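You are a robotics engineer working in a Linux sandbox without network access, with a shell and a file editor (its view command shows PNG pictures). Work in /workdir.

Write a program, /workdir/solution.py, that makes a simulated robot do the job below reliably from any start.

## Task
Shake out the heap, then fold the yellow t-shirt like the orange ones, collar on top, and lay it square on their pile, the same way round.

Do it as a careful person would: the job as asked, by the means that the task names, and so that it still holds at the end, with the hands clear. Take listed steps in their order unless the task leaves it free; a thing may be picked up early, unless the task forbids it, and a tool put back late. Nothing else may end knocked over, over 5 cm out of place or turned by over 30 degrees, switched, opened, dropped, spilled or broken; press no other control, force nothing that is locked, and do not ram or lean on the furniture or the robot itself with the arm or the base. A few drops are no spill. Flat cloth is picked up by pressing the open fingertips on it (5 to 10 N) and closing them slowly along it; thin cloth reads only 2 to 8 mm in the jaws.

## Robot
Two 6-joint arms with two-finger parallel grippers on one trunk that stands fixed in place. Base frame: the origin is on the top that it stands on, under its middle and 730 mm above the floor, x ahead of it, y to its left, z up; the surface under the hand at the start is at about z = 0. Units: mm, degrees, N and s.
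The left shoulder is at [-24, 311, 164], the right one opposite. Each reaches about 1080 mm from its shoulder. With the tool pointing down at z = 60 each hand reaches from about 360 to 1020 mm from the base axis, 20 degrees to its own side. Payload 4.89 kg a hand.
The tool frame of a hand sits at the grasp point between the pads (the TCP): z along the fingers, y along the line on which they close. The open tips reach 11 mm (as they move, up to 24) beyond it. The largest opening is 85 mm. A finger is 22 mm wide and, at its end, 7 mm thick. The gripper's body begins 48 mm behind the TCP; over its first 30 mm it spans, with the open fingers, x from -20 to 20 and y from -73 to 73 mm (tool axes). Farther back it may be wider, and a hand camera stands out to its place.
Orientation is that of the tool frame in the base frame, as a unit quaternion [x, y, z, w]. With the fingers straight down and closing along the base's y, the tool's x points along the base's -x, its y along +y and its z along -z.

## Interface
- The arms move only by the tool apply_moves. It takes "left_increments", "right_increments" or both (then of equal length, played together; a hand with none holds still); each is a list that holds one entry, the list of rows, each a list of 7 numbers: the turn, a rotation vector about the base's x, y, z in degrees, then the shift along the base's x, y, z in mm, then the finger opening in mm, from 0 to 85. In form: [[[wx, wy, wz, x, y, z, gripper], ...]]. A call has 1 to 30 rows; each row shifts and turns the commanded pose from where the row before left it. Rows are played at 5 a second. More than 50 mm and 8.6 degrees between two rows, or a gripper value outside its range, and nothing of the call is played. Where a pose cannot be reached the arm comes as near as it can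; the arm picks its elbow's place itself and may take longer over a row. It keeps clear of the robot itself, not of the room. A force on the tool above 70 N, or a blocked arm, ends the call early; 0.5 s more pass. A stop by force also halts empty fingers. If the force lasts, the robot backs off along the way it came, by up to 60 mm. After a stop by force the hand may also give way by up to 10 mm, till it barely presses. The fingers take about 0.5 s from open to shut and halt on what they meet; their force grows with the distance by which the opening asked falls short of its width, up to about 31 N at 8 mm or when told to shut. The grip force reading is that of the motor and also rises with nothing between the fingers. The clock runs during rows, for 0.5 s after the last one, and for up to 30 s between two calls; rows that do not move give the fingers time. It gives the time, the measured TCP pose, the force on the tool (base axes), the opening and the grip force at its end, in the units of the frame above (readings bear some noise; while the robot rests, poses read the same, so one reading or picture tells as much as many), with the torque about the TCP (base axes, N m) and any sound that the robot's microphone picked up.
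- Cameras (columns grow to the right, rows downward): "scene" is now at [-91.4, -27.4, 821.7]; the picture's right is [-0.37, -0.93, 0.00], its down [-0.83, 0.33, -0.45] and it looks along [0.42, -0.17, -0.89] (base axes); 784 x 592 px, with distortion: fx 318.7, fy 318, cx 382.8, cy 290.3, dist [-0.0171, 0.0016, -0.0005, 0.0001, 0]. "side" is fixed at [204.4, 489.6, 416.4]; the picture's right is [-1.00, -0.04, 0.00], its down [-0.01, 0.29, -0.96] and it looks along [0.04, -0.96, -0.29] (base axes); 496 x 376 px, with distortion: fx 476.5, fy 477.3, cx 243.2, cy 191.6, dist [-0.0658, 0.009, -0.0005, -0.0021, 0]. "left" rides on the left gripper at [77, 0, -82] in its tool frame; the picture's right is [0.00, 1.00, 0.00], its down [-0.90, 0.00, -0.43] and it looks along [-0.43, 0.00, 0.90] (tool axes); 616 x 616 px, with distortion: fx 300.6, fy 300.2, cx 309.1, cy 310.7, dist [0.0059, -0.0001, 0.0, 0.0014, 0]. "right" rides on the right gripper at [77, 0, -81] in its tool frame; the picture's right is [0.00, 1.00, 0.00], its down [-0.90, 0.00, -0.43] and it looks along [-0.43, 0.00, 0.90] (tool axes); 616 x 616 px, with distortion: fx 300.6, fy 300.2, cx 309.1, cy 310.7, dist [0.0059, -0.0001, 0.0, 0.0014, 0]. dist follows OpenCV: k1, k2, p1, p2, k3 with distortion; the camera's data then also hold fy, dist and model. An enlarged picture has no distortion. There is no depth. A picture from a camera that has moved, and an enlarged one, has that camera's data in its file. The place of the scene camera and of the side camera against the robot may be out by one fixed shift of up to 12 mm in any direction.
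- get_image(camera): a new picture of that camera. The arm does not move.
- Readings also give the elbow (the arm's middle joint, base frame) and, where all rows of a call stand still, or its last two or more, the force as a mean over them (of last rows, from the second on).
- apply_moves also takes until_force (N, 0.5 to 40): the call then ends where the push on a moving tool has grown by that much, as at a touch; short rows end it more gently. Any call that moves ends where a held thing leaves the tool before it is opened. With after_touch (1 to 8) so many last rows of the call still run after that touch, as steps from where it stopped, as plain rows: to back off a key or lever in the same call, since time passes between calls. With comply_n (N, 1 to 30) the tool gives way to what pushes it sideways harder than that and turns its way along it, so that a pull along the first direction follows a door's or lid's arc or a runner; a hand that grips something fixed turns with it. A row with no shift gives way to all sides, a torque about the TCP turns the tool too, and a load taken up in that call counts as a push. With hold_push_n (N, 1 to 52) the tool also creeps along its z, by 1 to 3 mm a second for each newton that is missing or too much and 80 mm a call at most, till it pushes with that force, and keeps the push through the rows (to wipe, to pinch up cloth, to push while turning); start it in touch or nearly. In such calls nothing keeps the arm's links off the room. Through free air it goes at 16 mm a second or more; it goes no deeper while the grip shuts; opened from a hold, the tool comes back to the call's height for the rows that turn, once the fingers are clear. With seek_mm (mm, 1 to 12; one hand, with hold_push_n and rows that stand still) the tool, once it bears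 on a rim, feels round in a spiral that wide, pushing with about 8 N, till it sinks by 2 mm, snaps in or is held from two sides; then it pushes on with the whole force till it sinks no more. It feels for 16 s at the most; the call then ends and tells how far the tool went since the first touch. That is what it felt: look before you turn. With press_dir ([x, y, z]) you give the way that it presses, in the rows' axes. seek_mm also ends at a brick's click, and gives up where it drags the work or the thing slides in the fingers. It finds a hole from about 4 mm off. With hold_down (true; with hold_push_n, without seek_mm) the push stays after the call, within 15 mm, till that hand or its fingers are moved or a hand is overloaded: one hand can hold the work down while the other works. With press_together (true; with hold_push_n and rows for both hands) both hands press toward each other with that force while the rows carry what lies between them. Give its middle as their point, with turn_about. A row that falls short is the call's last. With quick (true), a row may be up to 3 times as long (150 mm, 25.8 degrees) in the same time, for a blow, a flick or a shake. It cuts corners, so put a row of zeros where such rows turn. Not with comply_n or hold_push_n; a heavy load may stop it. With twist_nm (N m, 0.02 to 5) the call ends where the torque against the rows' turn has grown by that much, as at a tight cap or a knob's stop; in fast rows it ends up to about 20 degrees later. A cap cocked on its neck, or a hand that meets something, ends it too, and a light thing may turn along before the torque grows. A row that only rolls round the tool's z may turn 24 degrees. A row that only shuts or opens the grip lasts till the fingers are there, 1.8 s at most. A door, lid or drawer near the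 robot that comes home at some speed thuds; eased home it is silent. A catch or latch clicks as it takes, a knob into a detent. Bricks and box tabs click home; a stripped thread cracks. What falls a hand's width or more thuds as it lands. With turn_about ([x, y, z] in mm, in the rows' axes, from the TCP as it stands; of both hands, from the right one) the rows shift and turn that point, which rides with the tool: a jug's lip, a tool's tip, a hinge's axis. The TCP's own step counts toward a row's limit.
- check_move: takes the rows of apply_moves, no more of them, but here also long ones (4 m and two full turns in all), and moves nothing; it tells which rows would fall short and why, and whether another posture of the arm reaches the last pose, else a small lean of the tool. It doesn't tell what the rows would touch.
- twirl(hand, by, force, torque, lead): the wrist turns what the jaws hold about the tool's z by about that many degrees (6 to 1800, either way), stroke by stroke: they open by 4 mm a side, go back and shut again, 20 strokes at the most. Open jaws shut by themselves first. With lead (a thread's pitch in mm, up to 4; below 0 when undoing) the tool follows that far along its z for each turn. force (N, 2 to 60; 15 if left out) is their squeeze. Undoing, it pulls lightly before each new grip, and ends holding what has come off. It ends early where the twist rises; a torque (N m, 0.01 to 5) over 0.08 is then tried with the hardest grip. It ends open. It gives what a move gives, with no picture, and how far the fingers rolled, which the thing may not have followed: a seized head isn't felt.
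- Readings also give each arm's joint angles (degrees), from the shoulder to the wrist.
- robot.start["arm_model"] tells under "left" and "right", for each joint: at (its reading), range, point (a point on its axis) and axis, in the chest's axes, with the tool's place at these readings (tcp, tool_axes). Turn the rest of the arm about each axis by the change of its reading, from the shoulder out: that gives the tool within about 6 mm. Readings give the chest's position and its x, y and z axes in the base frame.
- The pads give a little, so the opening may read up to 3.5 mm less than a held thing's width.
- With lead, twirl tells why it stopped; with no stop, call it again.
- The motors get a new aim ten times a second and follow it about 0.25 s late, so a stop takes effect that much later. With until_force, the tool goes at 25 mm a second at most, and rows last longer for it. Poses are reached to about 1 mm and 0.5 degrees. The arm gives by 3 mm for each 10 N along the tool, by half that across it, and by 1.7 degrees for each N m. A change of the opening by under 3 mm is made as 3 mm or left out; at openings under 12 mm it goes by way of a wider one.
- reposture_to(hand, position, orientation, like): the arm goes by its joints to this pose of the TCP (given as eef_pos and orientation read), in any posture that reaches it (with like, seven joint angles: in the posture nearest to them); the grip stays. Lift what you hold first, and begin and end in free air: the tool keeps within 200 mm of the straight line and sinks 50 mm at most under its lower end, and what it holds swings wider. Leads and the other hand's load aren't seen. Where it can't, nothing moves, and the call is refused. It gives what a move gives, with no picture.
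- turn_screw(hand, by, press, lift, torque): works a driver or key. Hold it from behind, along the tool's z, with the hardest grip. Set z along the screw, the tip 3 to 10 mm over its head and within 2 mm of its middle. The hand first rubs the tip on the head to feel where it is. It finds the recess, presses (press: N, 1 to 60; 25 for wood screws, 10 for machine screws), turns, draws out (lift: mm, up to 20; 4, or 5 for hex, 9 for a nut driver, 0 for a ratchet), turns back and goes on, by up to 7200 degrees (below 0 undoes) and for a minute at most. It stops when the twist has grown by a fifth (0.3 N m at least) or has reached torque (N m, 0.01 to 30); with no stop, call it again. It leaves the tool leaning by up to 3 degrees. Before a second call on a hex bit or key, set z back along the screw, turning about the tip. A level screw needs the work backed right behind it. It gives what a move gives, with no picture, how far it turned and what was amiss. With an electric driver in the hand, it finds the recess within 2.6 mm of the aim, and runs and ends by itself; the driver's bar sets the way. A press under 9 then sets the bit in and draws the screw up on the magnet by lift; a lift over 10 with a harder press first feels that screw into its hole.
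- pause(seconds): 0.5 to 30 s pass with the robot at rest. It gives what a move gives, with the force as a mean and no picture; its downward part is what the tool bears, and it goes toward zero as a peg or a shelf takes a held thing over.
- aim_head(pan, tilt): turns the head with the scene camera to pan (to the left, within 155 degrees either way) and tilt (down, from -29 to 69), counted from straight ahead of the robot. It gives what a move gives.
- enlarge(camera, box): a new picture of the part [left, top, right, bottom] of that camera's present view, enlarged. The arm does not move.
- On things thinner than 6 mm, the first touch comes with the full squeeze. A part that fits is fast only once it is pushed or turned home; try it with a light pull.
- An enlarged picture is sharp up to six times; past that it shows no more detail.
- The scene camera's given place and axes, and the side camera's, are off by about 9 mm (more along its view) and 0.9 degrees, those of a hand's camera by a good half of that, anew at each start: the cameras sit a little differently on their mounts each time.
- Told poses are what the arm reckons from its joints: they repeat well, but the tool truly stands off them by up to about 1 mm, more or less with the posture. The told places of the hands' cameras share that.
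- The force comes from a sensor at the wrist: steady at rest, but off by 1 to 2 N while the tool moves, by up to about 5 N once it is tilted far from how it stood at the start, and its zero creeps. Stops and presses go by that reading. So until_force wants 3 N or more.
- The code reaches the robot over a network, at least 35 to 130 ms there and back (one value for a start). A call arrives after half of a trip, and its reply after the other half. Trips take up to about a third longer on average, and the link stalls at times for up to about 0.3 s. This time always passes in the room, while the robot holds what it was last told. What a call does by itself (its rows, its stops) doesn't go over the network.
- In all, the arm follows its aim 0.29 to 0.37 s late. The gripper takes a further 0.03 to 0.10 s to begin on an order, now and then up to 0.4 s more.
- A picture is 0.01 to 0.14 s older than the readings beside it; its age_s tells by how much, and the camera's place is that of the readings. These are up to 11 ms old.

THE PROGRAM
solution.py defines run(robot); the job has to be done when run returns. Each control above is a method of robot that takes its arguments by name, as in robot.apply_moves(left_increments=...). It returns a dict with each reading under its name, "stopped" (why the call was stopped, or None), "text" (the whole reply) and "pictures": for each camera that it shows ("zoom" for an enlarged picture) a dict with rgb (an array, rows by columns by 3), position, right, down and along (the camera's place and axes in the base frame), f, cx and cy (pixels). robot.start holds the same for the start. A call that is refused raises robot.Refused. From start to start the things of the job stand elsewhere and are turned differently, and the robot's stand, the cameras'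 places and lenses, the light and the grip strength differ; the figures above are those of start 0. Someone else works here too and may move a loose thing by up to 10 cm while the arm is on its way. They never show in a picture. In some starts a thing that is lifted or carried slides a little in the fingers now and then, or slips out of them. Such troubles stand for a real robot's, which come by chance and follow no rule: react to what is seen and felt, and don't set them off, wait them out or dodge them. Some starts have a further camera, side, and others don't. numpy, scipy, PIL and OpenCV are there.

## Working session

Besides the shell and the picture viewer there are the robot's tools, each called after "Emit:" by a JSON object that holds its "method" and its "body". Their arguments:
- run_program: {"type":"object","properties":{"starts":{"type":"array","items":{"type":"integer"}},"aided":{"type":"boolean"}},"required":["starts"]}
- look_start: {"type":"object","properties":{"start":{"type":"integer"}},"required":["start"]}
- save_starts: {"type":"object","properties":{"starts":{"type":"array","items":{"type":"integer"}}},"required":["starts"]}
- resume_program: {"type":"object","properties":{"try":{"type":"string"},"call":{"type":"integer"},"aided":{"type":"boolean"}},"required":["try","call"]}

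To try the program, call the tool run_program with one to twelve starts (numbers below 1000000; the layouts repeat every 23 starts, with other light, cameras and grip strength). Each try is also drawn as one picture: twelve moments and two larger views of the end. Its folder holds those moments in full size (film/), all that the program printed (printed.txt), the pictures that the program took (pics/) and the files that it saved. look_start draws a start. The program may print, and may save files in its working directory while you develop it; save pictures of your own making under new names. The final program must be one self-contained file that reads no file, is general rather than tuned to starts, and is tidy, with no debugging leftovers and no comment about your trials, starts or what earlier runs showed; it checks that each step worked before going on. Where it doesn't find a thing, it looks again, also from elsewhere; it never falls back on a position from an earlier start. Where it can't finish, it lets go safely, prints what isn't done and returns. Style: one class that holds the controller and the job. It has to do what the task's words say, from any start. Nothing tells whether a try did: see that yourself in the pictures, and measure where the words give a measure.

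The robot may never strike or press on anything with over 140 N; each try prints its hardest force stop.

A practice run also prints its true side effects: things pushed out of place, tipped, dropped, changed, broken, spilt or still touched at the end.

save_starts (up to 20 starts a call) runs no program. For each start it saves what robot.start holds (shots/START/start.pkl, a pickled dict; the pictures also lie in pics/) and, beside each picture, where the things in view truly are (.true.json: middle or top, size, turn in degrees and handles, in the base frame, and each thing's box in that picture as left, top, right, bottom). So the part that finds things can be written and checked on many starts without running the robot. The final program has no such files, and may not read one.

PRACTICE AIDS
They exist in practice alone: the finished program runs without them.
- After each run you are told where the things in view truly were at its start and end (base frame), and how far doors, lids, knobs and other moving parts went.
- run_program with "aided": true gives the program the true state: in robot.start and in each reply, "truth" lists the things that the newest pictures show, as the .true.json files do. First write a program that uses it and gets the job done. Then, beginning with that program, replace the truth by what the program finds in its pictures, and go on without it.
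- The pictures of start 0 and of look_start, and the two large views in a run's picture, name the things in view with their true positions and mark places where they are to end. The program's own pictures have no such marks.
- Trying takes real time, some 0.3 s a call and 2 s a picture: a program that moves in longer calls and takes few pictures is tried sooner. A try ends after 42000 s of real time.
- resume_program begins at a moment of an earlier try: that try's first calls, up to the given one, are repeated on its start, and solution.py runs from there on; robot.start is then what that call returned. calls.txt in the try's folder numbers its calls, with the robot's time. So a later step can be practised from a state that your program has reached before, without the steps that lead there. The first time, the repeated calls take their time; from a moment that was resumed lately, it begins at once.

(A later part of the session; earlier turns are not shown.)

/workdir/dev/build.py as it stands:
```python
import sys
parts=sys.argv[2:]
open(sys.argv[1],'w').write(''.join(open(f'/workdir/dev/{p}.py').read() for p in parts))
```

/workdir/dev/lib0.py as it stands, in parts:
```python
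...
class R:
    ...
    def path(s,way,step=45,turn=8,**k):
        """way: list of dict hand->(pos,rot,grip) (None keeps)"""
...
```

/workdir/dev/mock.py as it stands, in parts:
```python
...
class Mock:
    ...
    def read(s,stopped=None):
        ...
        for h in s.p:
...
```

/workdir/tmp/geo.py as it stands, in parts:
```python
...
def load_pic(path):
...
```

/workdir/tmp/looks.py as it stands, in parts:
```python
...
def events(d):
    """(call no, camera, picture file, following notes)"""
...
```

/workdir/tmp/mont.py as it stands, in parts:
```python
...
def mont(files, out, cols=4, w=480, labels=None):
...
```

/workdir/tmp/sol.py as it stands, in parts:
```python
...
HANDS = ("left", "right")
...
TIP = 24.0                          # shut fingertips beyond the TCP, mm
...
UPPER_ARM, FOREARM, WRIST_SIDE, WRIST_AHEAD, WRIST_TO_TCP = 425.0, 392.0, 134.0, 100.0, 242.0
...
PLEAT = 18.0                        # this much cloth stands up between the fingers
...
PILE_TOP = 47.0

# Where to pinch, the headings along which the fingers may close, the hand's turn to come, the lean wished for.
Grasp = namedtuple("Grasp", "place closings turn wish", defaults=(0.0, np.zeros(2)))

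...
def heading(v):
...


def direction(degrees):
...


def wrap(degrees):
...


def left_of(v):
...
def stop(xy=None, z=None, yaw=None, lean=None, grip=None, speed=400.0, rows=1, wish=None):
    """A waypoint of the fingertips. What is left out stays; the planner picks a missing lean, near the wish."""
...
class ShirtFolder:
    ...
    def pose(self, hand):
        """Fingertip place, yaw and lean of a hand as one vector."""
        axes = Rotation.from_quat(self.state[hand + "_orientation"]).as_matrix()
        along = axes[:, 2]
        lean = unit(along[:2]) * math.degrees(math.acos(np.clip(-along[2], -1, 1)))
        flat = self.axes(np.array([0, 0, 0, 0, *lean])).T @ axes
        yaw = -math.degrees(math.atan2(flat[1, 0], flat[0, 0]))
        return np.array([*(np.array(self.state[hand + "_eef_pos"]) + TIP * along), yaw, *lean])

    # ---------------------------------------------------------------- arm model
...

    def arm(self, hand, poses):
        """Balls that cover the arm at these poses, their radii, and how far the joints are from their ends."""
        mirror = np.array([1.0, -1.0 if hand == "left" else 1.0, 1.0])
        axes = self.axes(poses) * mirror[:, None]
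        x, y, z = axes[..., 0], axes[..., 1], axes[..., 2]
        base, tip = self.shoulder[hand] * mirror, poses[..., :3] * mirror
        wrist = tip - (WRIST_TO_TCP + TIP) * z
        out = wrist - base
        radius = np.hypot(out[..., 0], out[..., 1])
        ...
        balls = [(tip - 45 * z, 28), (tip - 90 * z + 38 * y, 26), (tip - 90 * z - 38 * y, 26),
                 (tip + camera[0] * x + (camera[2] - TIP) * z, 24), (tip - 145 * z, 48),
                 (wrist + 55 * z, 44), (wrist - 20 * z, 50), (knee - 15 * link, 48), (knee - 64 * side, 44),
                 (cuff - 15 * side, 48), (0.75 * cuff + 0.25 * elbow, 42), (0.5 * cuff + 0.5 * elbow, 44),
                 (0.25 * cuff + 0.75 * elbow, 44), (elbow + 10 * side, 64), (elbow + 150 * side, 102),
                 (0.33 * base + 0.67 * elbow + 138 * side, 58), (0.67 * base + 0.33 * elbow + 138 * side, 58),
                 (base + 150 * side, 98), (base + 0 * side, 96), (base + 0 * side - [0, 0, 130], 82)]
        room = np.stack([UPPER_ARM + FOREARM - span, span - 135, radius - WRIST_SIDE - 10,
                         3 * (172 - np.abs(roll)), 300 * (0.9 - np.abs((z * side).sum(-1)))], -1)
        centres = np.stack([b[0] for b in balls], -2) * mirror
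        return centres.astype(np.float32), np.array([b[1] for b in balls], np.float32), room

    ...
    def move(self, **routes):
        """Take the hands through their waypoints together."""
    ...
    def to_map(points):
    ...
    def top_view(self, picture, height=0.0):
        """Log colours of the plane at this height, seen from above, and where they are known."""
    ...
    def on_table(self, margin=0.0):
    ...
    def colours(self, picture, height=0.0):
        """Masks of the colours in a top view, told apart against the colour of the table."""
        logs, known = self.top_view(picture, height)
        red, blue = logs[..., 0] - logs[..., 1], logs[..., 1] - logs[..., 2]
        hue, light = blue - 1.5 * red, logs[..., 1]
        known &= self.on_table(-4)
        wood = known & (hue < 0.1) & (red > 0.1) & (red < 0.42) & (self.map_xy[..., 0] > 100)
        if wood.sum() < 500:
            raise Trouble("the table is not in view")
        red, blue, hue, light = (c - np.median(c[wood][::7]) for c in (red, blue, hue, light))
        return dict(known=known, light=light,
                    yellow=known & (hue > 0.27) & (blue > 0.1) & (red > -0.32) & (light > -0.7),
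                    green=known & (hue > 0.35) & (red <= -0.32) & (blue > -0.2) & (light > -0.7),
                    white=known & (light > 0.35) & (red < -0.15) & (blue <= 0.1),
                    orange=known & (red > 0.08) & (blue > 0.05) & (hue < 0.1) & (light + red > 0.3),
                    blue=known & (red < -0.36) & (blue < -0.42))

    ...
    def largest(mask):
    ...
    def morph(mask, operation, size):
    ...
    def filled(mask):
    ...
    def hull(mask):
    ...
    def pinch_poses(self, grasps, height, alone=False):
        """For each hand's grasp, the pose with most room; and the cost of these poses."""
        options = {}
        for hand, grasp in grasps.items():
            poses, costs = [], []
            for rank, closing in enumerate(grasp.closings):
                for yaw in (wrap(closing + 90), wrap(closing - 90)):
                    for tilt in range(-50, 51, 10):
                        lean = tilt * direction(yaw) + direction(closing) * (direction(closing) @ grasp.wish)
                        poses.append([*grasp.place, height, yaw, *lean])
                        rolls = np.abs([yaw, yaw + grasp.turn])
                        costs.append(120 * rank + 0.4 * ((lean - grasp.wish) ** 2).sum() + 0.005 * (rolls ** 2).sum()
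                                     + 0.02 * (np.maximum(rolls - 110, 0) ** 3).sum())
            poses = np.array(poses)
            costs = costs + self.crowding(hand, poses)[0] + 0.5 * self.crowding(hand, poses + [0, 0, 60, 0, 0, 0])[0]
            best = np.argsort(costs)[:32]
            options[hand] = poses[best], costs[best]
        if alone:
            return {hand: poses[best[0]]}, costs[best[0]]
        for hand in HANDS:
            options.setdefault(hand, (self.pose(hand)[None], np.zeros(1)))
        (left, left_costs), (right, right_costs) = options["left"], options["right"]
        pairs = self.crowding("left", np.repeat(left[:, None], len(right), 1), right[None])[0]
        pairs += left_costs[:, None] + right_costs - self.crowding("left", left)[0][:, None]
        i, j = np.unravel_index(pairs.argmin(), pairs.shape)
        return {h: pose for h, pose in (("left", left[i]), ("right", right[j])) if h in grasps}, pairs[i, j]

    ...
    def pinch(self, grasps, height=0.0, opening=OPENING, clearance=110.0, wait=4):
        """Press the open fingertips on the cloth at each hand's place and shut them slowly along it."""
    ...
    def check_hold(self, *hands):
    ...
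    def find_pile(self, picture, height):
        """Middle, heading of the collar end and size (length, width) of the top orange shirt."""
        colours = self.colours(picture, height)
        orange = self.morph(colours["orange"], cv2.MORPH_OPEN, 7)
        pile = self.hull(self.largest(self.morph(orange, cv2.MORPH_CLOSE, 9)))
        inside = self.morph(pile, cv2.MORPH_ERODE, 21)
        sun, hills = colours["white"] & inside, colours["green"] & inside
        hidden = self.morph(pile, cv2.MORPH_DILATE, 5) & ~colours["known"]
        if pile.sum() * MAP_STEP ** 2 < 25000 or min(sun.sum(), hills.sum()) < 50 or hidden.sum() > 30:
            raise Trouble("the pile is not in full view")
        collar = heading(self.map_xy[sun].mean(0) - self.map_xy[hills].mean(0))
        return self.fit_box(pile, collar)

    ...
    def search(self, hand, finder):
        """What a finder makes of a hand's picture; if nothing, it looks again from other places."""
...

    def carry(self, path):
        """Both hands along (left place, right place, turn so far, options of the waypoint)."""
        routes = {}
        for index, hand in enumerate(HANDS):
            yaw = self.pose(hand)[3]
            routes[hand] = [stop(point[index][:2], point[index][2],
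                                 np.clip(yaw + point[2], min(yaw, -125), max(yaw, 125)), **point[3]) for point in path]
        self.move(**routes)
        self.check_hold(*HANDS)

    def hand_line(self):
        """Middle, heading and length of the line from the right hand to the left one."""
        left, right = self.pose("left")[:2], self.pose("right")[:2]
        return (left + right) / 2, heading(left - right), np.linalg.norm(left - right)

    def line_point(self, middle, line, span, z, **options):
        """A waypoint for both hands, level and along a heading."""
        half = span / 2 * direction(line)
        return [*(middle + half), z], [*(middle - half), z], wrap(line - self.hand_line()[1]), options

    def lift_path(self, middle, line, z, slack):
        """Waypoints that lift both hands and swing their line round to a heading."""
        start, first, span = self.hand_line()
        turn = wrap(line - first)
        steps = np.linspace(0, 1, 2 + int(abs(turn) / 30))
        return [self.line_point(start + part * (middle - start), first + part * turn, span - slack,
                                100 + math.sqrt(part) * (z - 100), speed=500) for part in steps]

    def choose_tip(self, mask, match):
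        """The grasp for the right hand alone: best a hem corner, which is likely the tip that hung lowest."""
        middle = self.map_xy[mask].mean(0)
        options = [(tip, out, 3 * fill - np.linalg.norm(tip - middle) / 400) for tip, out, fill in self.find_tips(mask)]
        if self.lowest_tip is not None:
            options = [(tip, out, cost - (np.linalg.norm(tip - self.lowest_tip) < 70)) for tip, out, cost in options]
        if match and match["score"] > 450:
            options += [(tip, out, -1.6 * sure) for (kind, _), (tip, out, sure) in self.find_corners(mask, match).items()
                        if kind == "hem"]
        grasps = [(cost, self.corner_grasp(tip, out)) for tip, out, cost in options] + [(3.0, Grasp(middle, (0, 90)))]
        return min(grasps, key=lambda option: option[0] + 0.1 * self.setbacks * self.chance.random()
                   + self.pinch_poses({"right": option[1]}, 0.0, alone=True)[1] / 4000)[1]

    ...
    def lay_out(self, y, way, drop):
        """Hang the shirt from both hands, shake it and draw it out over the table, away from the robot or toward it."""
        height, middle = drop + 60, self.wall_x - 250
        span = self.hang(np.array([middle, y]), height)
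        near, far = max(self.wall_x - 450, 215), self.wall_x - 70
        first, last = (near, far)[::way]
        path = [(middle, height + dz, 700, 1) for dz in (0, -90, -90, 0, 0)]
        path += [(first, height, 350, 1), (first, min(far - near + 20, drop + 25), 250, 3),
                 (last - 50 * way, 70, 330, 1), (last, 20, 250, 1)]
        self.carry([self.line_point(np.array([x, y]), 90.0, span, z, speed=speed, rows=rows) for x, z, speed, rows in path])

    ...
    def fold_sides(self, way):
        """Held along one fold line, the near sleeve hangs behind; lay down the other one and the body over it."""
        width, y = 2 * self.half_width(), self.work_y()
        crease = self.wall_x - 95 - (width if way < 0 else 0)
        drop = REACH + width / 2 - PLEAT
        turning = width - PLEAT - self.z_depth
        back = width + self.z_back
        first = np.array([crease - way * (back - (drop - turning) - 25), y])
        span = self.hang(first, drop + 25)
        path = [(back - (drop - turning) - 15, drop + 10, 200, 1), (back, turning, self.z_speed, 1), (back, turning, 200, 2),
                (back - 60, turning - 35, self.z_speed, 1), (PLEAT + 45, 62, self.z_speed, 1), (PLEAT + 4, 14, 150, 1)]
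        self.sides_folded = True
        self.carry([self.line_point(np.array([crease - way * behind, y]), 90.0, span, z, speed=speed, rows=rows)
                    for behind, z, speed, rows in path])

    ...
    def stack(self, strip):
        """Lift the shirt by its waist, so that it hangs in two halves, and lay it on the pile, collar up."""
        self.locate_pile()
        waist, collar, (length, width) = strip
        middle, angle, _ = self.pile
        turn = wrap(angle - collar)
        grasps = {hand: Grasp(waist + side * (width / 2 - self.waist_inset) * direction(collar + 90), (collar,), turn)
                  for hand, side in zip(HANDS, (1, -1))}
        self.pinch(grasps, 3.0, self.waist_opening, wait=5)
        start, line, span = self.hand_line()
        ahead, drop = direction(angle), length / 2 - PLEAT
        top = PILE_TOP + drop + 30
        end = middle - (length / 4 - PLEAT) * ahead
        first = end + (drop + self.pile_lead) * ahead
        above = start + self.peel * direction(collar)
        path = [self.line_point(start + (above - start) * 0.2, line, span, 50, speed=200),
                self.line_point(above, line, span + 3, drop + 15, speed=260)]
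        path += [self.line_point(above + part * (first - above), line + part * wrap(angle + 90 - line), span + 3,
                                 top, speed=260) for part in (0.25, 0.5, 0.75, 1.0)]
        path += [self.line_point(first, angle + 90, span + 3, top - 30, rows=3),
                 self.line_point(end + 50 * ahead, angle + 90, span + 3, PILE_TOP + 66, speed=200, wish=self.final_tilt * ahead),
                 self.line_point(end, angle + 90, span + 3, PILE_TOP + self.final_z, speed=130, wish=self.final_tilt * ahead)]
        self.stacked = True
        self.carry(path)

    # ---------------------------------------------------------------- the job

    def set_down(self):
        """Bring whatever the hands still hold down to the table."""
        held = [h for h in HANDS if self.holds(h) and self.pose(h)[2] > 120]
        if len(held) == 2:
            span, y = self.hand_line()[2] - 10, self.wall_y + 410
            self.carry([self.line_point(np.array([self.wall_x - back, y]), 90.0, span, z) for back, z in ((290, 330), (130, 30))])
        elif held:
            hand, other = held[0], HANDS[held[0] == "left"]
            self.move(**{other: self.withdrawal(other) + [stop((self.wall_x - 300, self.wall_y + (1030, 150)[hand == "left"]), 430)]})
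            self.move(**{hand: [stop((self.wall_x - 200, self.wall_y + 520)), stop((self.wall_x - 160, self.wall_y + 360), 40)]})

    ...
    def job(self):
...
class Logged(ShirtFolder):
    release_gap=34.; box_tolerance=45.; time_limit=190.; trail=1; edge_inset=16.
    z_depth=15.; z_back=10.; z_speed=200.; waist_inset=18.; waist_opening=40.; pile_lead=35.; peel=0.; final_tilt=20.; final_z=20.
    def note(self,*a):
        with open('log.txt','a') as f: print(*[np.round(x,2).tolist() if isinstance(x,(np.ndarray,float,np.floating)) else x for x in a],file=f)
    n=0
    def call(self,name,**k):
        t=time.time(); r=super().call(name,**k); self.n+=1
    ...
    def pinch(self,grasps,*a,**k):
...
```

View /workdir/tmp/m1.png

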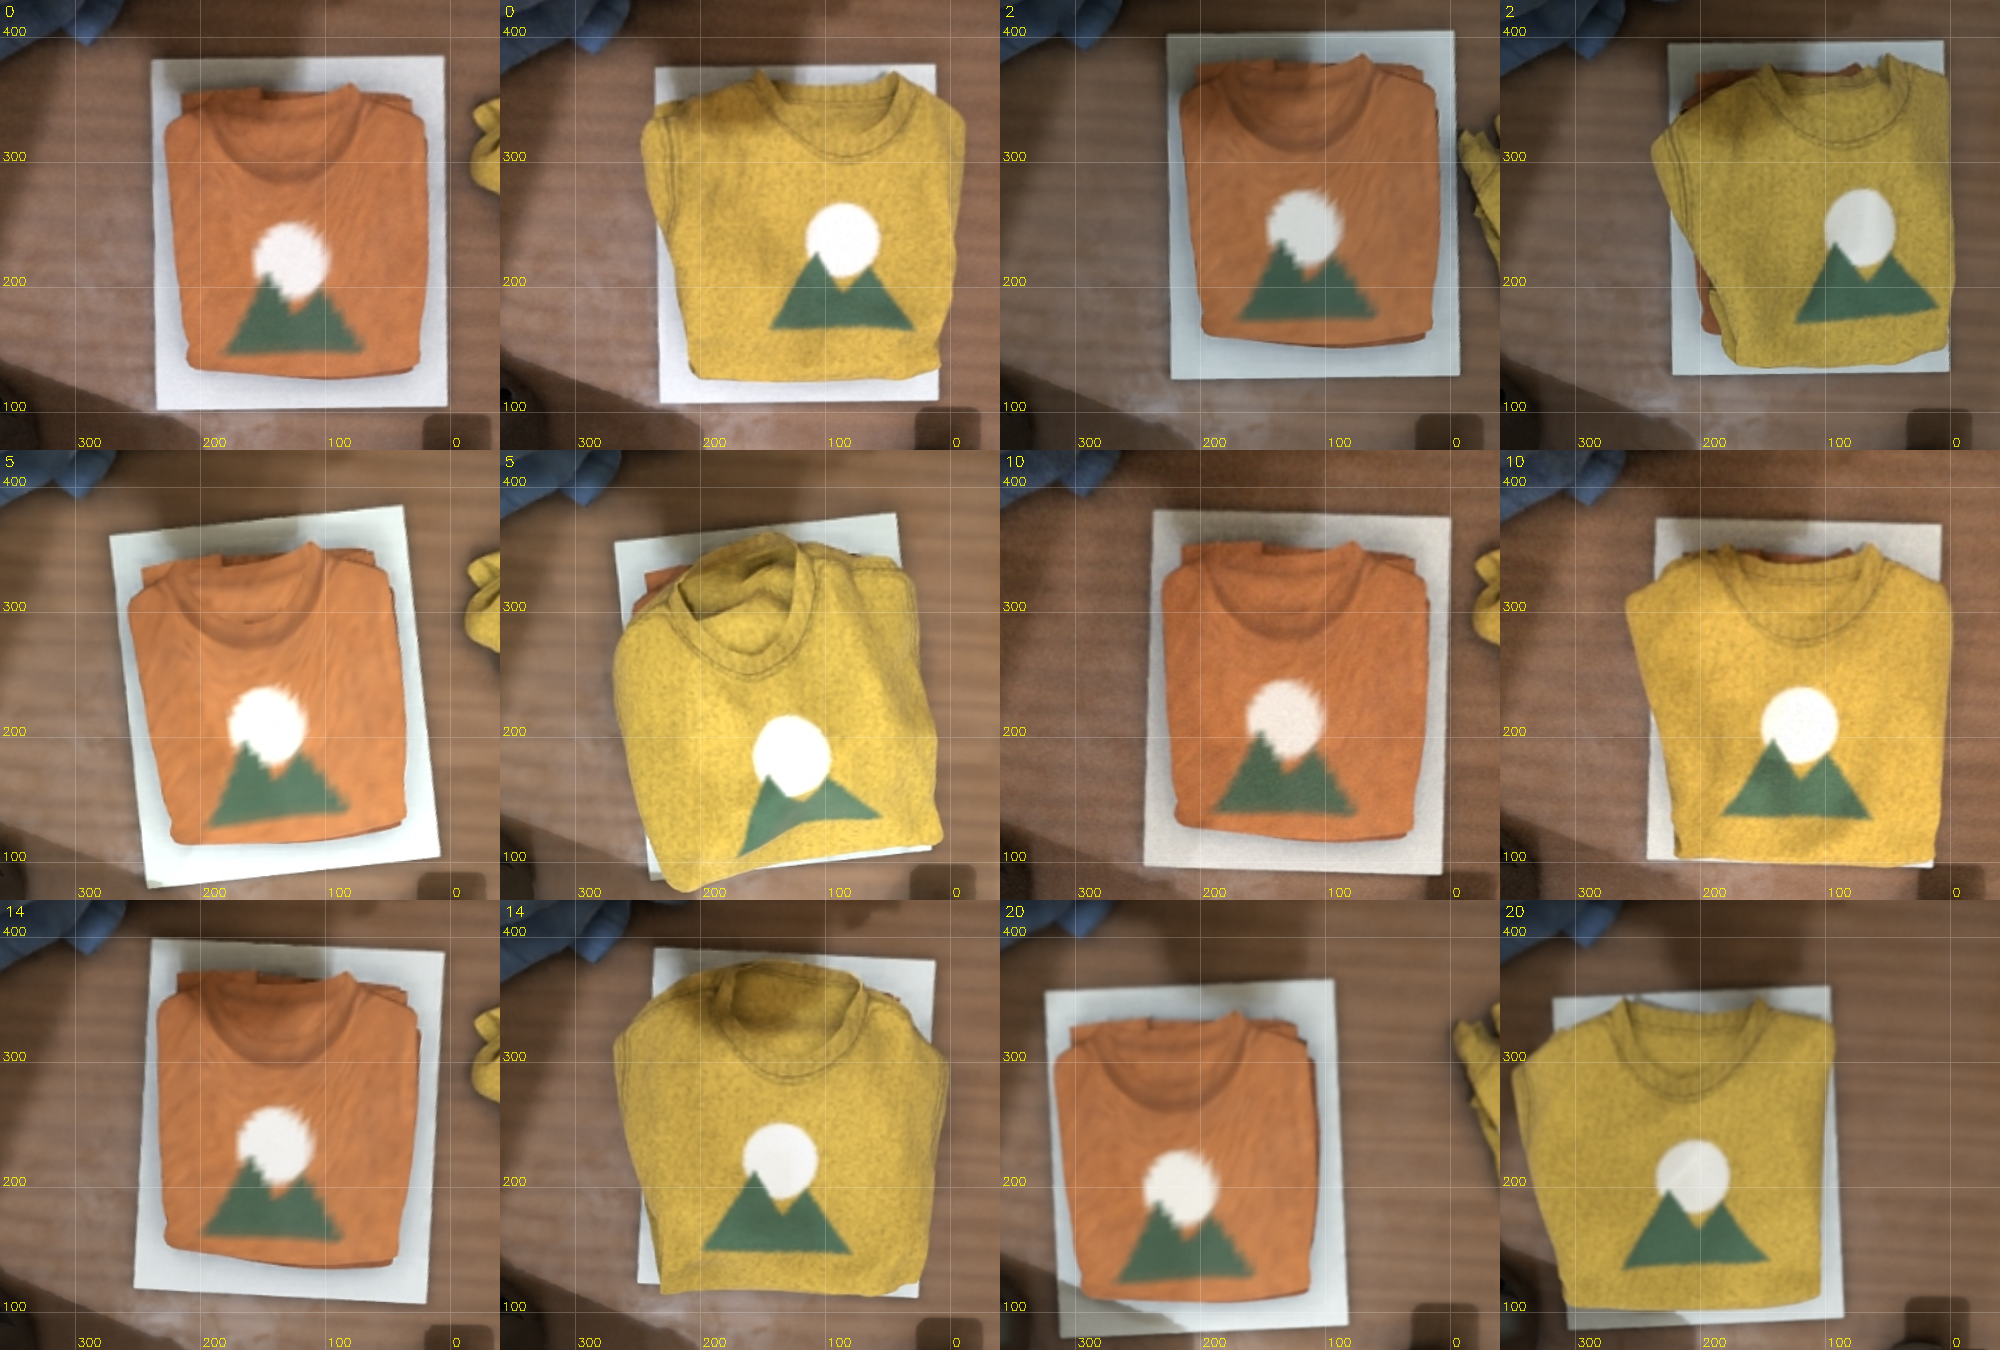

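```bash
cd /workdir; python3 - <<'E'
import re,glob
rows=[]
for d in sorted(glob.glob('runs/010_*')):
    L=open(d+'/log.txt').read().split('\n'); t0=0; prev=[]
    for i,l in enumerate(L):
        m=re.match(r'#(\d+) t=([\d.]+)',l)
        if not m: continue
        t=float(m.group(2)); cur=[]
        for x in L[i+1:i+3]:
            k=re.match(r'\s+(left|right) (\[.*?\]) F (\[.*?\]) gap ([\d.]+)',x)
            if k: cur.append((k.group(1)[0],eval(k.group(2))[2],eval(k.group(3))[2],float(k.group(4))))
        if 'hold_push' in l: rows.append((round(t-t0,1),d[-2:],re.search(r'\[(\d+)\]',l).group(1),[p[1:3] for p in prev],[c[1:] for c in cur]))
        t0=t; prev=cur
for r in sorted(rows): print(*r)
E
grep -h "out of reach" -B8 runs/010_start13/log.txt | cut -c1-420; head -30 runs/010_start20/calls.txt | cut -c1-200
```

```text
2.7 10 9 [(2, 1.1)] [(2, 6.7, 3.5)]
2.7 13 9 [(3, 0.1)] [(2, 5.4, 3.7)]
2.7 t2 9 [(2, 1.0)] [(2, 7.3, 3.3)]
2.8 10 9 [(5, 4.2)] [(5, 7.3, 3.5)]
2.8 13 9 [(5, 0.7), (5, -0.2)] [(3, 8.4, 2.8), (4, 5.6, 3.7)]
2.8 t3 9 [(7, 0.4)] [(7, 8.0, 3.3)]
2.9 10 9 [(2, 1.5)] [(3, 5.8, 3.5)]
2.9 14 9 [(3, 2.8)] [(4, 7.0, 2.2)]
2.9 19 9 [(2, 0.1)] [(2, 5.6, 2.3)]
2.9 20 9 [(5, 0.5), (5, 0.1)] [(4, 8.3, 3.2), (4, 5.1, 3.2)]
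2.9 t2 9 [(2, 0.3), (2, 0.1)] [(2, 6.6, 3.3), (2, 6.0, 3.5)]
2.9 t2 9 [(3, 3.2)] [(4, 6.7, 3.5)]
2.9 t3 9 [(2, 0.5)] [(2, 7.5, 2.4)]
3.0 t5 10 [(3, -0.1)] [(1, 8.6, 3.6)]
3.1 14 9 [(4, 0.0)] [(3, 5.7, 4.0)]
3.1 19 9 [(2, 0.2)] [(2, 25.0, 2.7)]
3.1 20 9 [(3, 2.6)] [(4, 6.7, 6.7)]
3.2 13 9 [(5, 2.8)] [(6, 6.9, 2.8)]
3.2 17 10 [(3, 0.7)] [(2, 7.5, 3.8)]
3.2 17 10 [(3, 1.1)] [(3, 6.8, 3.5)]
3.3 20 9 [(3, 1.0)] [(3, 8.6, 2.9)]
3.3 t3 9 [(4, 0.9), (7, 1.2)] [(4, 6.9, 3.3), (8, 7.8, 3.3)]
3.3 t9 10 [(4, 1.0)] [(4, 9.1, 2.3)]
3.4 t3 9 [(2, 0.9), (8, 1.2)] [(2, 6.7, 2.7), (7, 7.7, 3.6)]
3.4 t3 9 [(6, 0.4)] [(4, 7.5, 2.7)]
3.4 t6 9 [(2, 0.5)] [(1, 7.1, 3.5)]
3.4 t6 9 [(3, 0.0)] [(2, 7.1, 3.5)]
3.5 10 9 [(2, 2.8)] [(3, 6.7, 4.1)]
3.5 10 9 [(4, 1.0)] [(3, 7.6, 3.5)]
3.5 13 9 [(3, -0.5)] [(2, 6.8, 3.7)]
3.5 14 9 [(3, 0.3), (11, -2.0)] [(2, 7.7, 3.2), (9, 7.7, 2.5)]
3.5 20 9 [(7, -0.5)] [(7, 8.0, 2.6)]
3.5 t0 9 [(7, 14.4)] [(9, 7.1, 4.0)]
3.5 t9 10 [(2, 0.2)] [(2, 7.3, 3.9)]
3.6 20 9 [(8, 0.8)] [(7, 9.3, 2.9)]
3.6 t0 9 [(2, 0.5)] [(2, 8.1, 3.6)]
3.6 t2 9 [(2, 0.9), (4, -0.2)] [(2, 7.2, 3.3), (3, 6.8, 3.3)]
3.6 t2 9 [(3, 0.4)] [(2, 7.2, 2.4)]
3.7 13 9 [(2, 0.1), (2, 0.2)] [(2, 7.1, 3.7), (2, 3.2, 3.2)]
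3.7 20 9 [(3, 2.0)] [(4, 7.7, 4.8)]
3.7 t2 9 [(8, 0.4)] [(7, 7.9, 3.3)]
3.8 17 10 [(2, 2.4), (2, 0.6)] [(4, 7.5, 3.2), (2, 6.7, 3.8)]
3.8 t5 10 [(3, 0.3)] [(3, 7.8, 3.6)]
3.8 t5 10 [(3, 1.7), (2, 0.2)] [(4, 6.8, 3.2), (3, 3.7, 4.1)]
3.8 t9 10 [(2, 0.3), (2, 0.9)] [(2, 7.6, 3.6), (2, 6.7, 2.1)]
3.8 t9 10 [(2, 0.4)] [(2, 6.5, 3.6)]
3.9 14 9 [(3, 0.2)] [(2, 7.5, 3.2)]
3.9 t0 9 [(6, 0.3), (2, 0.4)] [(6, 6.8, 2.6), (2, 22.8, 3.6)]
3.9 t9 10 [(2, 0.3), (7, 2.1)] [(2, 5.9, 3.1), (7, 8.7, 3.1)]
4.0 14 9 [(2, 0.7), (4, -0.8)] [(2, 6.6, 3.6), (4, 1.1, 2.9)]
4.0 t9 10 [(3, 2.2)] [(4, 7.2, 2.9)]
4.3 t6 9 [(5, 2.5)] [(6, 8.8, 3.1)]
4.5 10 9 [(3, 0.0), (11, 4.5)] [(3, 5.9, 3.5), (11, 11.3, 3.5)]
4.5 19 9 [(10, 0.3)] [(7, 7.7, 3.1)]
4.8 t6 9 [(3, 0.6), (2, -0.1)] [(2, 6.3, 3.1), (3, 1.9, 3.1)]
5.2 17 10 [(2, -0.2), (2, 0.8)] [(2, 8.2, 3.5), (2, 6.1, 3.5)]
6.2 t0 9 [(2, 0.8)] [(2, 7.4, 3.6)]
7.5 19 9 [(3, 2.9)] [(3, 6.4, 6.7)]
7.5 t3 9 [(3, 2.5)] [(4, 6.1, 7.2)]
7.7 13 9 [(2, 0.2)] [(0, 8.5, 3.7)]
7.7 14 9 [(6, 9.8), (2, 0.3)] [(7, 6.5, 3.6), (2, 7.2, 2.5)]
7.7 t3 9 [(3, 3.4)] [(5, 7.4, 8.7)]
7.7 t6 9 [(2, 1.8)] [(3, 6.8, 4.3)]
7.7 t9 10 [(3, 2.8)] [(4, 7.2, 6.8)]
7.8 t5 10 [(2, 0.5), (3, -0.3)] [(2, 6.6, 2.0), (3, 8.0, 3.2)]
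7.8 t5 10 [(6, 3.5)] [(6, 7.7, 4.8)]
7.9 19 9 [(2, 0.9)] [(2, 6.7, 3.1)]
7.9 19 9 [(7, 1.3), (4, -0.4)] [(7, 7.8, 3.1), (4, 6.7, 6.3)]
7.9 20 10 [(6, 1.1), (7, 0.7)] [(4, 7.1, 2.6), (5, 6.7, 7.0)]
7.9 t0 10 [(4, 0.8), (7, 0.3)] [(5, 6.3, 4.0), (3, 8.6, 6.9)]
7.9 t2 10 [(9, 0.5), (7, 1.7)] [(5, 7.7, 2.9), (5, 6.3, 8.4)]
7.9 t3 9 [(4, 1.3)] [(5, 7.7, 6.3)]
7.9 t9 10 [(3, 1.3)] [(3, 8.5, 5.7)]
7.9 t9 10 [(4, 1.1), (2, 1.1)] [(4, 7.0, 5.7), (2, 7.4, 3.1)]
8.0 10 9 [(3, 0.0), (2, 1.5)] [(2, 6.8, 4.1), (3, 9.3, 6.5)]
8.1 10 10 [(7, -0.3), (7, 1.7)] [(4, 7.5, 8.1), (7, 5.9, 5.7)]
8.1 13 10 [(6, 0.5), (8, 0.1)] [(4, 6.7, 8.7), (4, 2.3, 3.7)]
8.1 20 9 [(3, 0.8), (2, 1.0)] [(3, 7.3, 3.2), (2, 5.9, 6.1)]
8.1 t0 9 [(2, 0.1), (4, -0.2)] [(3, 6.8, 7.3), (3, 3.0, 3.6)]
8.1 t6 9 [(2, 0.5), (2, 0.3)] [(2, 7.2, 2.7), (2, 7.1, 3.9)]
8.2 17 10 [(3, 1.9)] [(4, 6.8, 7.0)]
8.2 t0 9 [(3, 3.1)] [(4, 7.2, 7.6)]
8.2 t5 11 [(5, 0.3), (7, -0.4)] [(3, 6.5, 4.8), (5, 1.3, 6.0)]
8.3 17 10 [(4, 0.7), (4, 0.5)] [(4, 7.6, 7.0), (4, 6.3, 3.5)]
8.3 t5 10 [(2, 1.2)] [(3, 7.5, 6.5)]
8.4 17 10 [(3, 2.0)] [(4, 7.3, 8.3)]
8.8 17 10 [(3, 0.8)] [(3, 5.9, 6.4)]
9.0 t5 10 [(4, 0.6), (4, -0.2)] [(4, 5.9, 4.8), (4, 9.1, 4.8)]
9.5 t6 9 [(6, 0.9), (2, 0.1)] [(6, 7.2, 2.7), (3, 2.6, 3.9)]
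12.5 14 10 [(9, 0.9), (5, 1.4)] [(5, 7.0, 4.0), (4, 7.3, 5.0)]
12.7 10 9 [(2, -0.4)] [(0, 7.2, 7.3)]
      left [454, -180, 6, 0, 0, 0] F [-0.3, -0.6, 0.5] gap 40.5
      right [314, -180, 8, 0, 10, 0] F [0.5, -0.7, 0.1] gap 40.5
#56 t=115.4 real=422 apply_moves [10] {'hold_push_n': 7.0}  left joints allow a turn about the tool's z of: [220.0, -130.0] | right joints allow a turn about the tool's z of: [150.0, -200.0]
      left [456, -181, 4, 0, 0, 0] F [-0.5, 1.3, 6.7] gap 8.7
      right [316, -179, 4, -1, 10, 1] F [-0.1, 0.2, 2.3] gap 3.7
#57 t=None real=4 get_image [] {'camera': 'left'}  
#58 t=None real=4 get_image [] {'camera': 'right'}  
      tight left -1 joint 3 row 28 of 32 [84, 275, 113, 96, 35, 10, 0]
#59 t=122.3 real=346 apply_moves [30] {}  left hand out of reach, approached as far as the arm can: row 28 (row 28: joint 6 at its end (1 is at the shoulder); short by 18.0 mm and 4.0 degrees) | left joints allow a turn about the tool's z of: [350.0, 0.0] | right joints allow a turn about the tool's z of: [200.0, -140.0]
      left [97, 277, 121, 96, 31, 10] F [0.1, -0.1, -0.5] gap 4.4
      right [98, 133, 111, 96, 0, 22] F [-0.3, 0.7, -0.7] gap 3.2
TROUBLE a move ended early: out of reach
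1 1.2 s aim_head
2 2.7 s apply_moves
3 2.8 s get_image
4 2.9 s get_image
5 4.9 s apply_moves
6 8.0 s apply_moves
7 15.0 s apply_moves
8 15.1 s get_image
9 17.4 s apply_moves
10 19.6 s apply_moves
11 23.3 s apply_moves
12 30.2 s apply_moves
13 30.3 s get_image
14 33.6 s apply_moves
15 35.5 s apply_moves
16 38.8 s apply_moves
17 46.7 s apply_moves
18 46.8 s get_image
19 49.1 s apply_moves
20 51.2 s apply_moves
21 54.8 s apply_moves
22 61.6 s apply_moves
23 61.7 s get_image
24 63.5 s apply_moves
25 67.0 s apply_moves
26 69.6 s apply_moves
27 73.8 s apply_moves
28 73.8 s get_image
29 73.9 s get_image
30 78.9 s apply_moves
```

```bash
cd /workdir; cat > tmp/common.py <<'E'
import sys,importlib.util,json,pickle,glob,re,numpy as np,cv2
sys.path[:0]=['/workdir/dev','/workdir/tmp']
from geo import *; from mont import mont; from looks import events
spec=importlib.util.spec_from_file_location('sol','/workdir/tmp/sol.py'); m=importlib.util.module_from_spec(spec); spec.loader.exec_module(m)
LAY=json.load(open('/workdir/dev/layouts.json'))
class R:
    def __init__(s,k): s.start=pickle.load(open(f'/workdir/shots/{k if k<26 else k%23}/start.pkl','rb'))
def folder(k):
    f=m.ShirtFolder(R(k)); f.note=lambda *a:None; f.wall_x,f.wall_y=LAY[str(k%23)]['wall']
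    for a,b in vars(m.Logged).items():
        if isinstance(b,(int,float)): setattr(f,a,b)
    return f
def pic(e):
    p=load_pic(e['file']); p['last_row']=455; return p
def showmap(f,im,xr,yr):
    (c0,r0),(c1,r1)=f.to_map([[xr[1],yr[1]],[xr[0],yr[0]]]).astype(int); return im[max(r0,0):r1,max(c0,0):c1]
E
cat > tmp/pile1.py <<'E'
from common import *
ims=[];lab=[]
for s in (0,2,5,9,14,17):
    f=folder(s); e=[e for e in events(f'/workdir/runs/010_start{s}') if any(x.startswith('pile') for x in e['notes'])][-1]
    p=pic(e); logs,known=f.top_view(p,40.)
    red,blue=logs[...,0]-logs[...,1],logs[...,1]-logs[...,2]; hue=blue-1.5*red; light=logs[...,1]
    wood=known&f.on_table()&(hue<0.1)&(red>0.1)&(red<0.42)&(f.map_xy[...,0]>100)
    red,blue,light=(c-np.median(c[wood]) for c in (red,blue,light))
    for c,k in ((red,400),(blue,400),(red+blue,250),(light,150)):
        ims.append(cv2.applyColorMap(np.clip(showmap(f,c,(40,440),(-60,400))*k+128,0,255).astype(np.uint8),cv2.COLORMAP_JET)); lab.append(s)
mont(ims,'/workdir/tmp/m1.png',8,240,lab)
E
cd tmp; python3 pile1.py
```

```text
(no output)
```

View /workdir/tmp/m1.png

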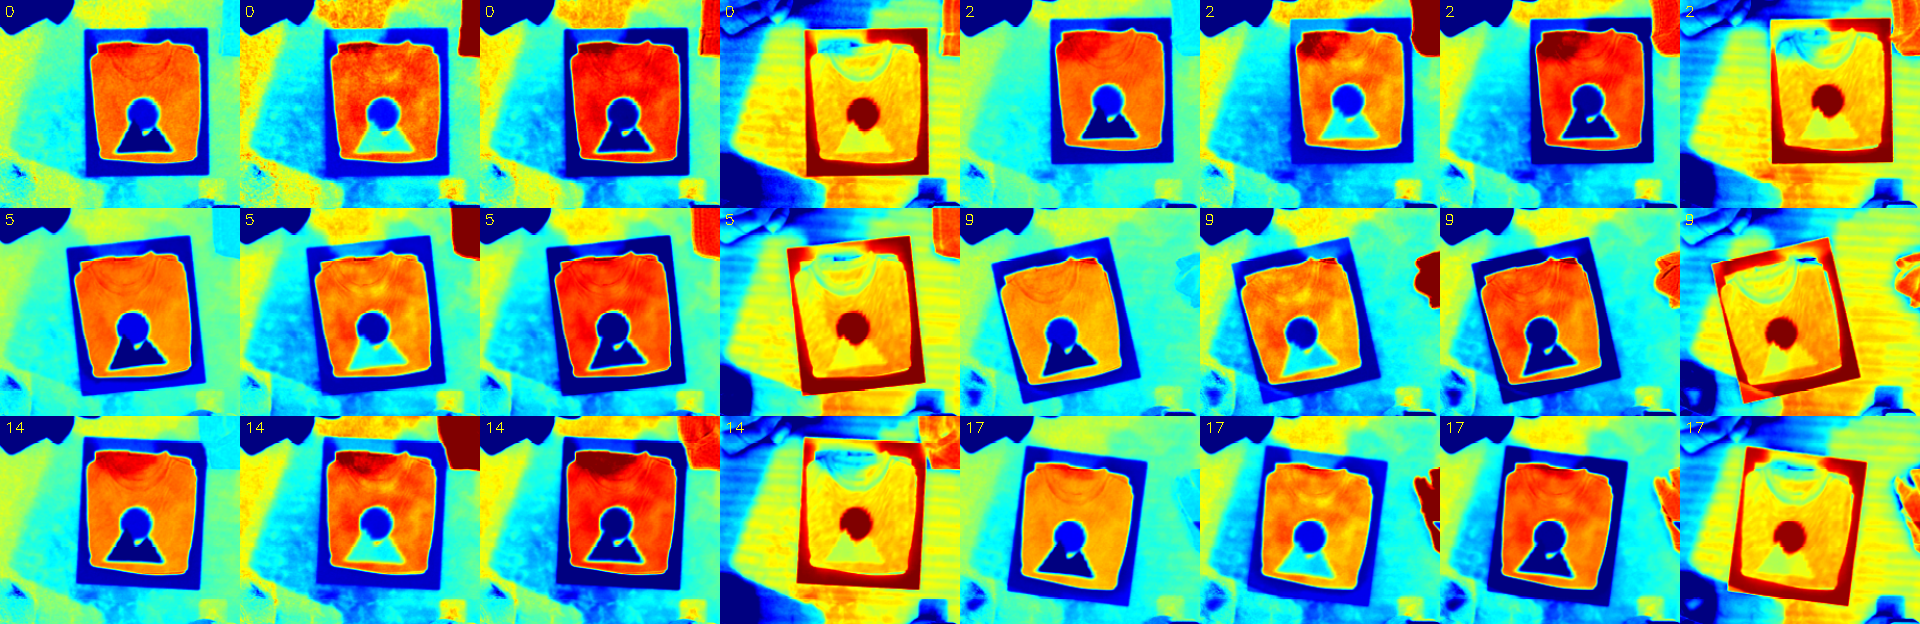

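```bash
cd /workdir; python3 - <<'E'
s=open('dev/ctl.py').read()
s=s.replace("""orange=known & (red > 0.08) & (blue > 0.05) & (hue < 0.1) & (light + red > 0.3),""","""orange=known & (red > 0.08) & (blue > 0.05) & (hue < 0.1) & (light + red > 0.3),
                    reddish=known & (red > 0.1) & (light > -0.9),""")
open('dev/ctl.py','w').write(s)
s=open('dev/survey.py').read()
s=s.replace("""        pile = self.hull(self.largest(self.morph(orange, cv2.MORPH_CLOSE, 9)))
""","""        lit = self.hull(self.largest(self.morph(orange, cv2.MORPH_CLOSE, 9)))
        reddish = self.morph(colours["reddish"], cv2.MORPH_OPEN, 3) & self.morph(lit, cv2.MORPH_DILATE, 61)
        pile = self.filled(self.largest(lit | reddish))
""")
open('dev/survey.py','w').write(s)
E
python3 dev/build.py tmp/sol.py head ctl survey match job log ids e4
cat > tmp/pile2.py <<'E'
from common import *
T={0:(248,127,2),2:(274,109,2),3:(232,190,0),5:(241,142,8),6:(193,220,0),9:(226,205,15),10:(244,128,0),13:(147,211,4),14:(267,136,-1),17:(236,183,-6),19:(146,212,4),20:(218,207,4)}
E=[]
for s in T:
    f=folder(s)
    for e in [e for e in events(f'/workdir/runs/010_start{s}') if any(x.startswith('pile') for x in e['notes'])]:
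        mid,a,size=f.find_pile(pic(e),float(sys.argv[1])); E.append([*(mid-T[s][:2]),a-T[s][2],*size]); print(s,np.round(E[-1],1))
print(np.mean(E,0).round(1),np.std(E,0).round(1))
E
cd tmp; python3 pile2.py 38; cat ../shots/0/pics/000_left.true.json | head -c 1500
```

```text
0 [ -4.9  -7.   -2.1 225.9 199.9]
0 [ -4.   -7.8  -0.8 227.2 201.3]
2 [ -6.    0.   -1.9 224.  197.9]
2 [ -6.    2.   -2.  224.1 198. ]
3 [ -1.3  -0.3  -1.5 226.7 204.4]
5 [ -8.4  -0.4  -3.2 228.4 203.2]
5 [ -7.7  -0.4  -3.5 227.8 203.1]
6 [ -0.6  -8.1  -1.3 221.6 200. ]
9 [ -3.8  -1.6  -3.1 219.6 199.8]
10 [ -6.9  -4.5  -1.4 231.1 204.8]
10 [ -8.   -4.3  -2.3 230.5 204.4]
13 [  1.8  -0.8   1.  222.6 195.3]
13 [  3.9  -0.4   1.1 219.6 196. ]
14 [-12.   -4.9  -3.1 226.3 201.6]
14 [-11.6  -4.9  -3.  227.  201.7]
17 [ -6.8  -2.9  -2.7 223.2 199.3]
19 [ -0.6  -0.7  -2.1 221.8 202.3]
20 [  4.6   1.5  -1.3 223.8 199.6]
20 [  3.7   1.5  -2.3 222.7 199.9]
[ -3.9  -2.3  -1.9 224.9 200.7] [4.9 3.1 1.2 3.2 2.7]
{"time_s": 0.0, "things": [{"name": "yellow t-shirt", "centre": [283.0, -137.0, 35.0], "corners": [[183.0, -109.0, 6.0], [218.0, -234.0, 10.0], [368.0, -175.0, 10.0], [351.0, -28.0, 4.0]], "top_z": 128.0, "own_corners": [[288.0, -56.0, 2.0], [306.0, -132.0, 1.0], [185.0, -153.0, 1.0], [356.0, -76.0, 3.0]], "lies_open": 0.17, "neck": [230.0, -228.0, 2.0], "box": [94, 20, 288, 220]}, {"name": "folded orange t-shirt", "centre": [248.0, 127.0, 37.0], "size": [215.0, 244.0, 21.0], "yaw": -88.0, "tilt": 0, "foot_top_z": [27.0, 47.0], "box": [326, -4, 534, 217]}, {"name": "folded orange t-shirt", "centre": [246.0, 119.0, 16.0], "size": [215.0, 244.0, 21.0], "yaw": -90.0, "tilt": 0, "foot_top_z": [4.0, 28.0], "box": [320, -2, 340, 200]}, {"name": "laundry board", "centre": [247.0, 120.0, 3.0], "size": [250.0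, 300.0, 6.0], "yaw": -89.0, "tilt": 0, "foot_top_z": [0.0, 6.0], "box": [300, -4, 539, 236]}]}
```

```bash
cd /workdir; cp dev/job.py dev/job_010.py; python3 - <<'E'
s=open('dev/head.py').read()
s=s.replace('''# Where to pinch, the headings along which the fingers may close, the hand's turn to come, the lean wished for.
Grasp = namedtuple("Grasp", "place closings turn wish", defaults=(0.0, np.zeros(2)))''','''# Where to pinch, the headings along which the fingers may close, the hand's turn to come and where it is to end.
Grasp = namedtuple("Grasp", "place closings turn goal", defaults=(0.0, None))
# Both hands level: the middle and the heading of the line from the right one to the left one, its length and height.
Bar = namedtuple("Bar", "middle line span z speed rows wish", defaults=(400.0, 1, None))''')
open('dev/head.py','w').write(s)

s=open('dev/ctl.py').read()
s=s.replace('''        return np.array([*(np.array(self.state[hand + "_eef_pos"]) + TIP * along), yaw, *lean])
''','''        tcp = np.array(self.state[hand + "_eef_pos"])
        facing = self.facing(hand, tcp - WRIST_TO_TCP * along)
        return np.array([*(tcp + TIP * along), facing + wrap(yaw - facing), *lean])
''')
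s=s.replace('''    def arm(self, hand, poses):''','''    def facing(self, hand, wrist):
        """The yaw at which the last joint is in the middle of its range, with the wrist over a place."""
        out = wrist[:2] - self.shoulder[hand][:2]
        offset = math.degrees(math.asin(min(WRIST_SIDE / np.linalg.norm(out), 1)))
        return heading(out) + (offset if hand == "left" else -offset)

    def arm(self, hand, poses):''')
s=s.replace("3 * (172 - np.abs(roll))","3 * (166 - np.abs(roll))")
old=s[s.index("            poses, costs = [], []\n"):s.index("            poses = np.array(poses)")]
new='''            poses, costs = [], []
            facing = self.facing(hand, grasp.place)
            for rank, closing in enumerate(grasp.closings):
                for yaw in facing + wrap(closing + np.array([90, -90]) - facing):
                    if grasp.goal is None:
                        rolls = np.abs([yaw, yaw + grasp.turn])
                    else:
                        rolls = np.abs([yaw - facing, yaw + grasp.turn - self.facing(hand, grasp.goal)]) - 20
                    for tilt in range(-50, 51, 10):
                        poses.append([*grasp.place, height, yaw, *(tilt * direction(yaw))])
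                        costs.append(120 * rank + 0.4 * tilt ** 2 + 0.005 * (rolls ** 2).sum()
                                     + 0.02 * (np.maximum(rolls - 110, 0) ** 3).sum())
'''
s=s.replace(old,new)
open('dev/ctl.py','w').write(s)

s=open('dev/job.py').read()
old=s[s.index("    def carry(self, path):"):s.index("    def choose_tip(")]
new='''    def carry(self, path):
        """Take both hands, with the cloth between them, through a list of bars."""
        turns = np.cumsum(wrap(np.diff([self.hand_line()[1]] + [bar.line for bar in path])))
        routes = {}
        for hand, side in zip(HANDS, (1, -1)):
            routes[hand] = []
            for bar, turn in zip(path, turns):
                place = bar.middle + side * bar.span / 2 * direction(bar.line)
                facing = self.facing(hand, place)
                yaw = np.clip(self.pose(hand)[3] + turn, facing - 155, facing + 155)
                routes[hand].append(stop(place, bar.z, yaw, speed=bar.speed, rows=bar.rows, wish=bar.wish))
        self.move(**routes)
        self.check_hold(*HANDS)

    def hand_line(self):
        """Middle, heading and length of the line from the right hand to the left one."""
        left, right = self.pose("left")[:2], self.pose("right")[:2]
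        return (left + right) / 2, heading(left - right), np.linalg.norm(left - right)

    def lift_path(self, middle, line, z, slack):
        """Bars that lift both hands and swing their line round to a heading."""
        start, first, span = self.hand_line()
        turn = wrap(line - first)
        return [Bar(start + part * (middle - start), first + part * turn, span - slack, 100 + math.sqrt(part) * (z - 100), 500)
                for part in np.linspace(0, 1, 2 + int(abs(turn) / 30))]

'''
s=s.replace(old,new)
s=s.replace("self.line_point(np.array([x, y]), 90.0, span, z, speed=speed, rows=rows)","Bar(np.array([x, y]), 90.0, span, z, speed, rows)")
s=s.replace("""self.carry([self.line_point(np.array([crease - way * behind, y]), 90.0, span, z, speed=speed, rows=rows)
                    for behind, z, speed, rows in path])""","""self.carry([Bar(np.array([crease - way * behind, y]), 90.0, span, z, speed, rows) for behind, z, speed, rows in path])""")
s=s.replace("self.line_point(np.array([self.wall_x - back, y]), 90.0, span, z)","Bar(np.array([self.wall_x - back, y]), 90.0, span, z)")
old=s[s.index("        turn = wrap(angle - collar)\n"):s.index("    # ---------------------------------------------------------------- the job")]
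new='''        ahead, drop, half = direction(angle), length / 2 - PLEAT, width / 2 - self.waist_inset
        end = middle - (length / 4 - PLEAT - self.end_shift) * ahead
        grasps = {hand: Grasp(waist + side * half * direction(collar + 90), (collar,), wrap(angle - collar),
                              end + side * half * left_of(ahead)) for hand, side in zip(HANDS, (1, -1))}
        self.pinch(grasps, 3.0, self.waist_opening, wait=5)
        start, line, span = self.hand_line()
        span += self.waist_pull
        top = PILE_TOP + drop + 30
        first = end + (drop + self.pile_lead) * ahead
        above = start + self.peel * direction(collar)
        path = [Bar(start + (above - start) * 0.2, line, span, 50, 200), Bar(above, line, span, drop + 15, 260)]
        path += [Bar(above + part * (first - above), line + part * wrap(angle + 90 - line), span, top, 260)
                 for part in (0.25, 0.5, 0.75, 1.0)]
        self.carry(path)
        self.hanging()  # DEV
        self.stacked = True
        self.carry([Bar(first, angle + 90, span, top - 30),
                    Bar(end + 50 * ahead, angle + 90, span, PILE_TOP + 66, self.lay_speed, wish=self.final_tilt * ahead),
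                    Bar(end, angle + 90, span, PILE_TOP + self.final_z, 130, wish=self.final_tilt * ahead)])

'''
s=s.replace(old,new)
open('dev/job.py','w').write(s)
s=open('dev/log.py').read()
s=s.replace("waist_inset=18.; waist_opening=40.; pile_lead=35.;","waist_inset=48.; waist_opening=40.; pile_lead=60.; end_shift=4.; waist_pull=3.; lay_speed=200.;")
s=s.replace("trail=1;","trail=0;").replace("    n=0\n","    n=0\n    def hanging(self): pass\n")
open('dev/log.py','w').write(s)
E
python3 dev/build.py tmp/sol.py head ctl survey match job log ids e4; cd tmp; OMP_NUM_THREADS=1 python3 late2.py strip 0 2 9 6 13 19 2>&1 | grep -v -i warn | tr '\n' ' ' | sed 's/ \([0-9]\+\)    \(-\?90\)/\n\1 \2/g' | cut -c1-600; for s in 0 2; do grep -A2 hold_push mock$s/log.txt | tail -3; done; cat ../runs/010_start20/calls.txt | sed -n 50,74p
```

```text
0    90    17    box [447.0, -260.0] 90.0 [472.0, 202.0] [6.0, 4.0]    == stack 1.8
0 -90    17    box [446.0, -256.0] -90.0 [472.0, 204.0] [6.0, 4.0]    == stack 1.8
2 90    17    box [446.0, -278.0] 90.0 [472.0, 204.0] [4.0, 4.0]    == stack 2.0
2 -90    17    box [446.0, -274.0] -90.0 [472.0, 204.0] [6.0, 4.0]    == stack 2.0
9 90    17    box [446.0, -212.0] 90.0 [472.0, 204.0] [4.0, 4.0]    == stack 2.0
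9 -90    18    box [446.0, -208.0] -90.0 [472.0, 204.0] [6.0, 4.0]    == stack 2.0
6 90    17    box [446.0, -212.0] 90.0 [472.0, 204.0] [4.0, 4.0]    == stack 2.0
6 -90    18    box [446.0, -208.0] -90.0 [472.0, 204.0] [6.0, 4.0]    == stack 2.0
13 90    17    box [397.0, -172.0] 90.0 [472.0, 202.0] [6.0, 6.0]    == stack 2.0
13 -90    17    box [395.0, -168.0] -90.0 [472.0, 202.0] [6.0, 4.0]    == stack 2.0
19 90    17    box [397.0, -262.0] 90.0 [472.0, 202.0] [4.0, 6.0]    == stack 2.0
19 -90    18    box [397.0, -258.0] -90.0 [472.0, 202.0] [6.0, 6.0]    == stack 2.0 
#86 t=210.1 real=0 apply_moves [10] {'hold_push_n': 7.0}  
      left [471, -78, 2, -77, 0, 0] F [0.0, 0.0, 0.0] gap 3.5
== lay_out 210.1
#81 t=187.8 real=0 apply_moves [10] {'hold_push_n': 7.0}  
      left [292, -216, 2, -41, -8, 7] F [0.0, 0.0, 0.0] gap 3.5
      right [575, -522, 2, 7, 30, 4] F [0.0, 0.0, 0.0] gap 3.5
50 113.7 s get_image
51 113.8 s get_image
52 118.5 s apply_moves
53 118.5 s get_image
54 118.6 s get_image
55 118.7 s get_image
56 118.7 s get_image
57 121.7 s apply_moves
58 121.7 s get_image
59 121.8 s get_image
60 124.2 s apply_moves
61 132.1 s apply_moves
62 132.2 s get_image
63 132.2 s get_image
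64 140.1 s apply_moves
65 141.0 s apply_moves
66 141.0 s get_image
67 141.1 s get_image
68 141.2 s get_image
69 141.3 s get_image
70 144.5 s apply_moves
71 144.6 s get_image
72 144.7 s get_image
73 144.7 s get_image
74 144.8 s get_image
```

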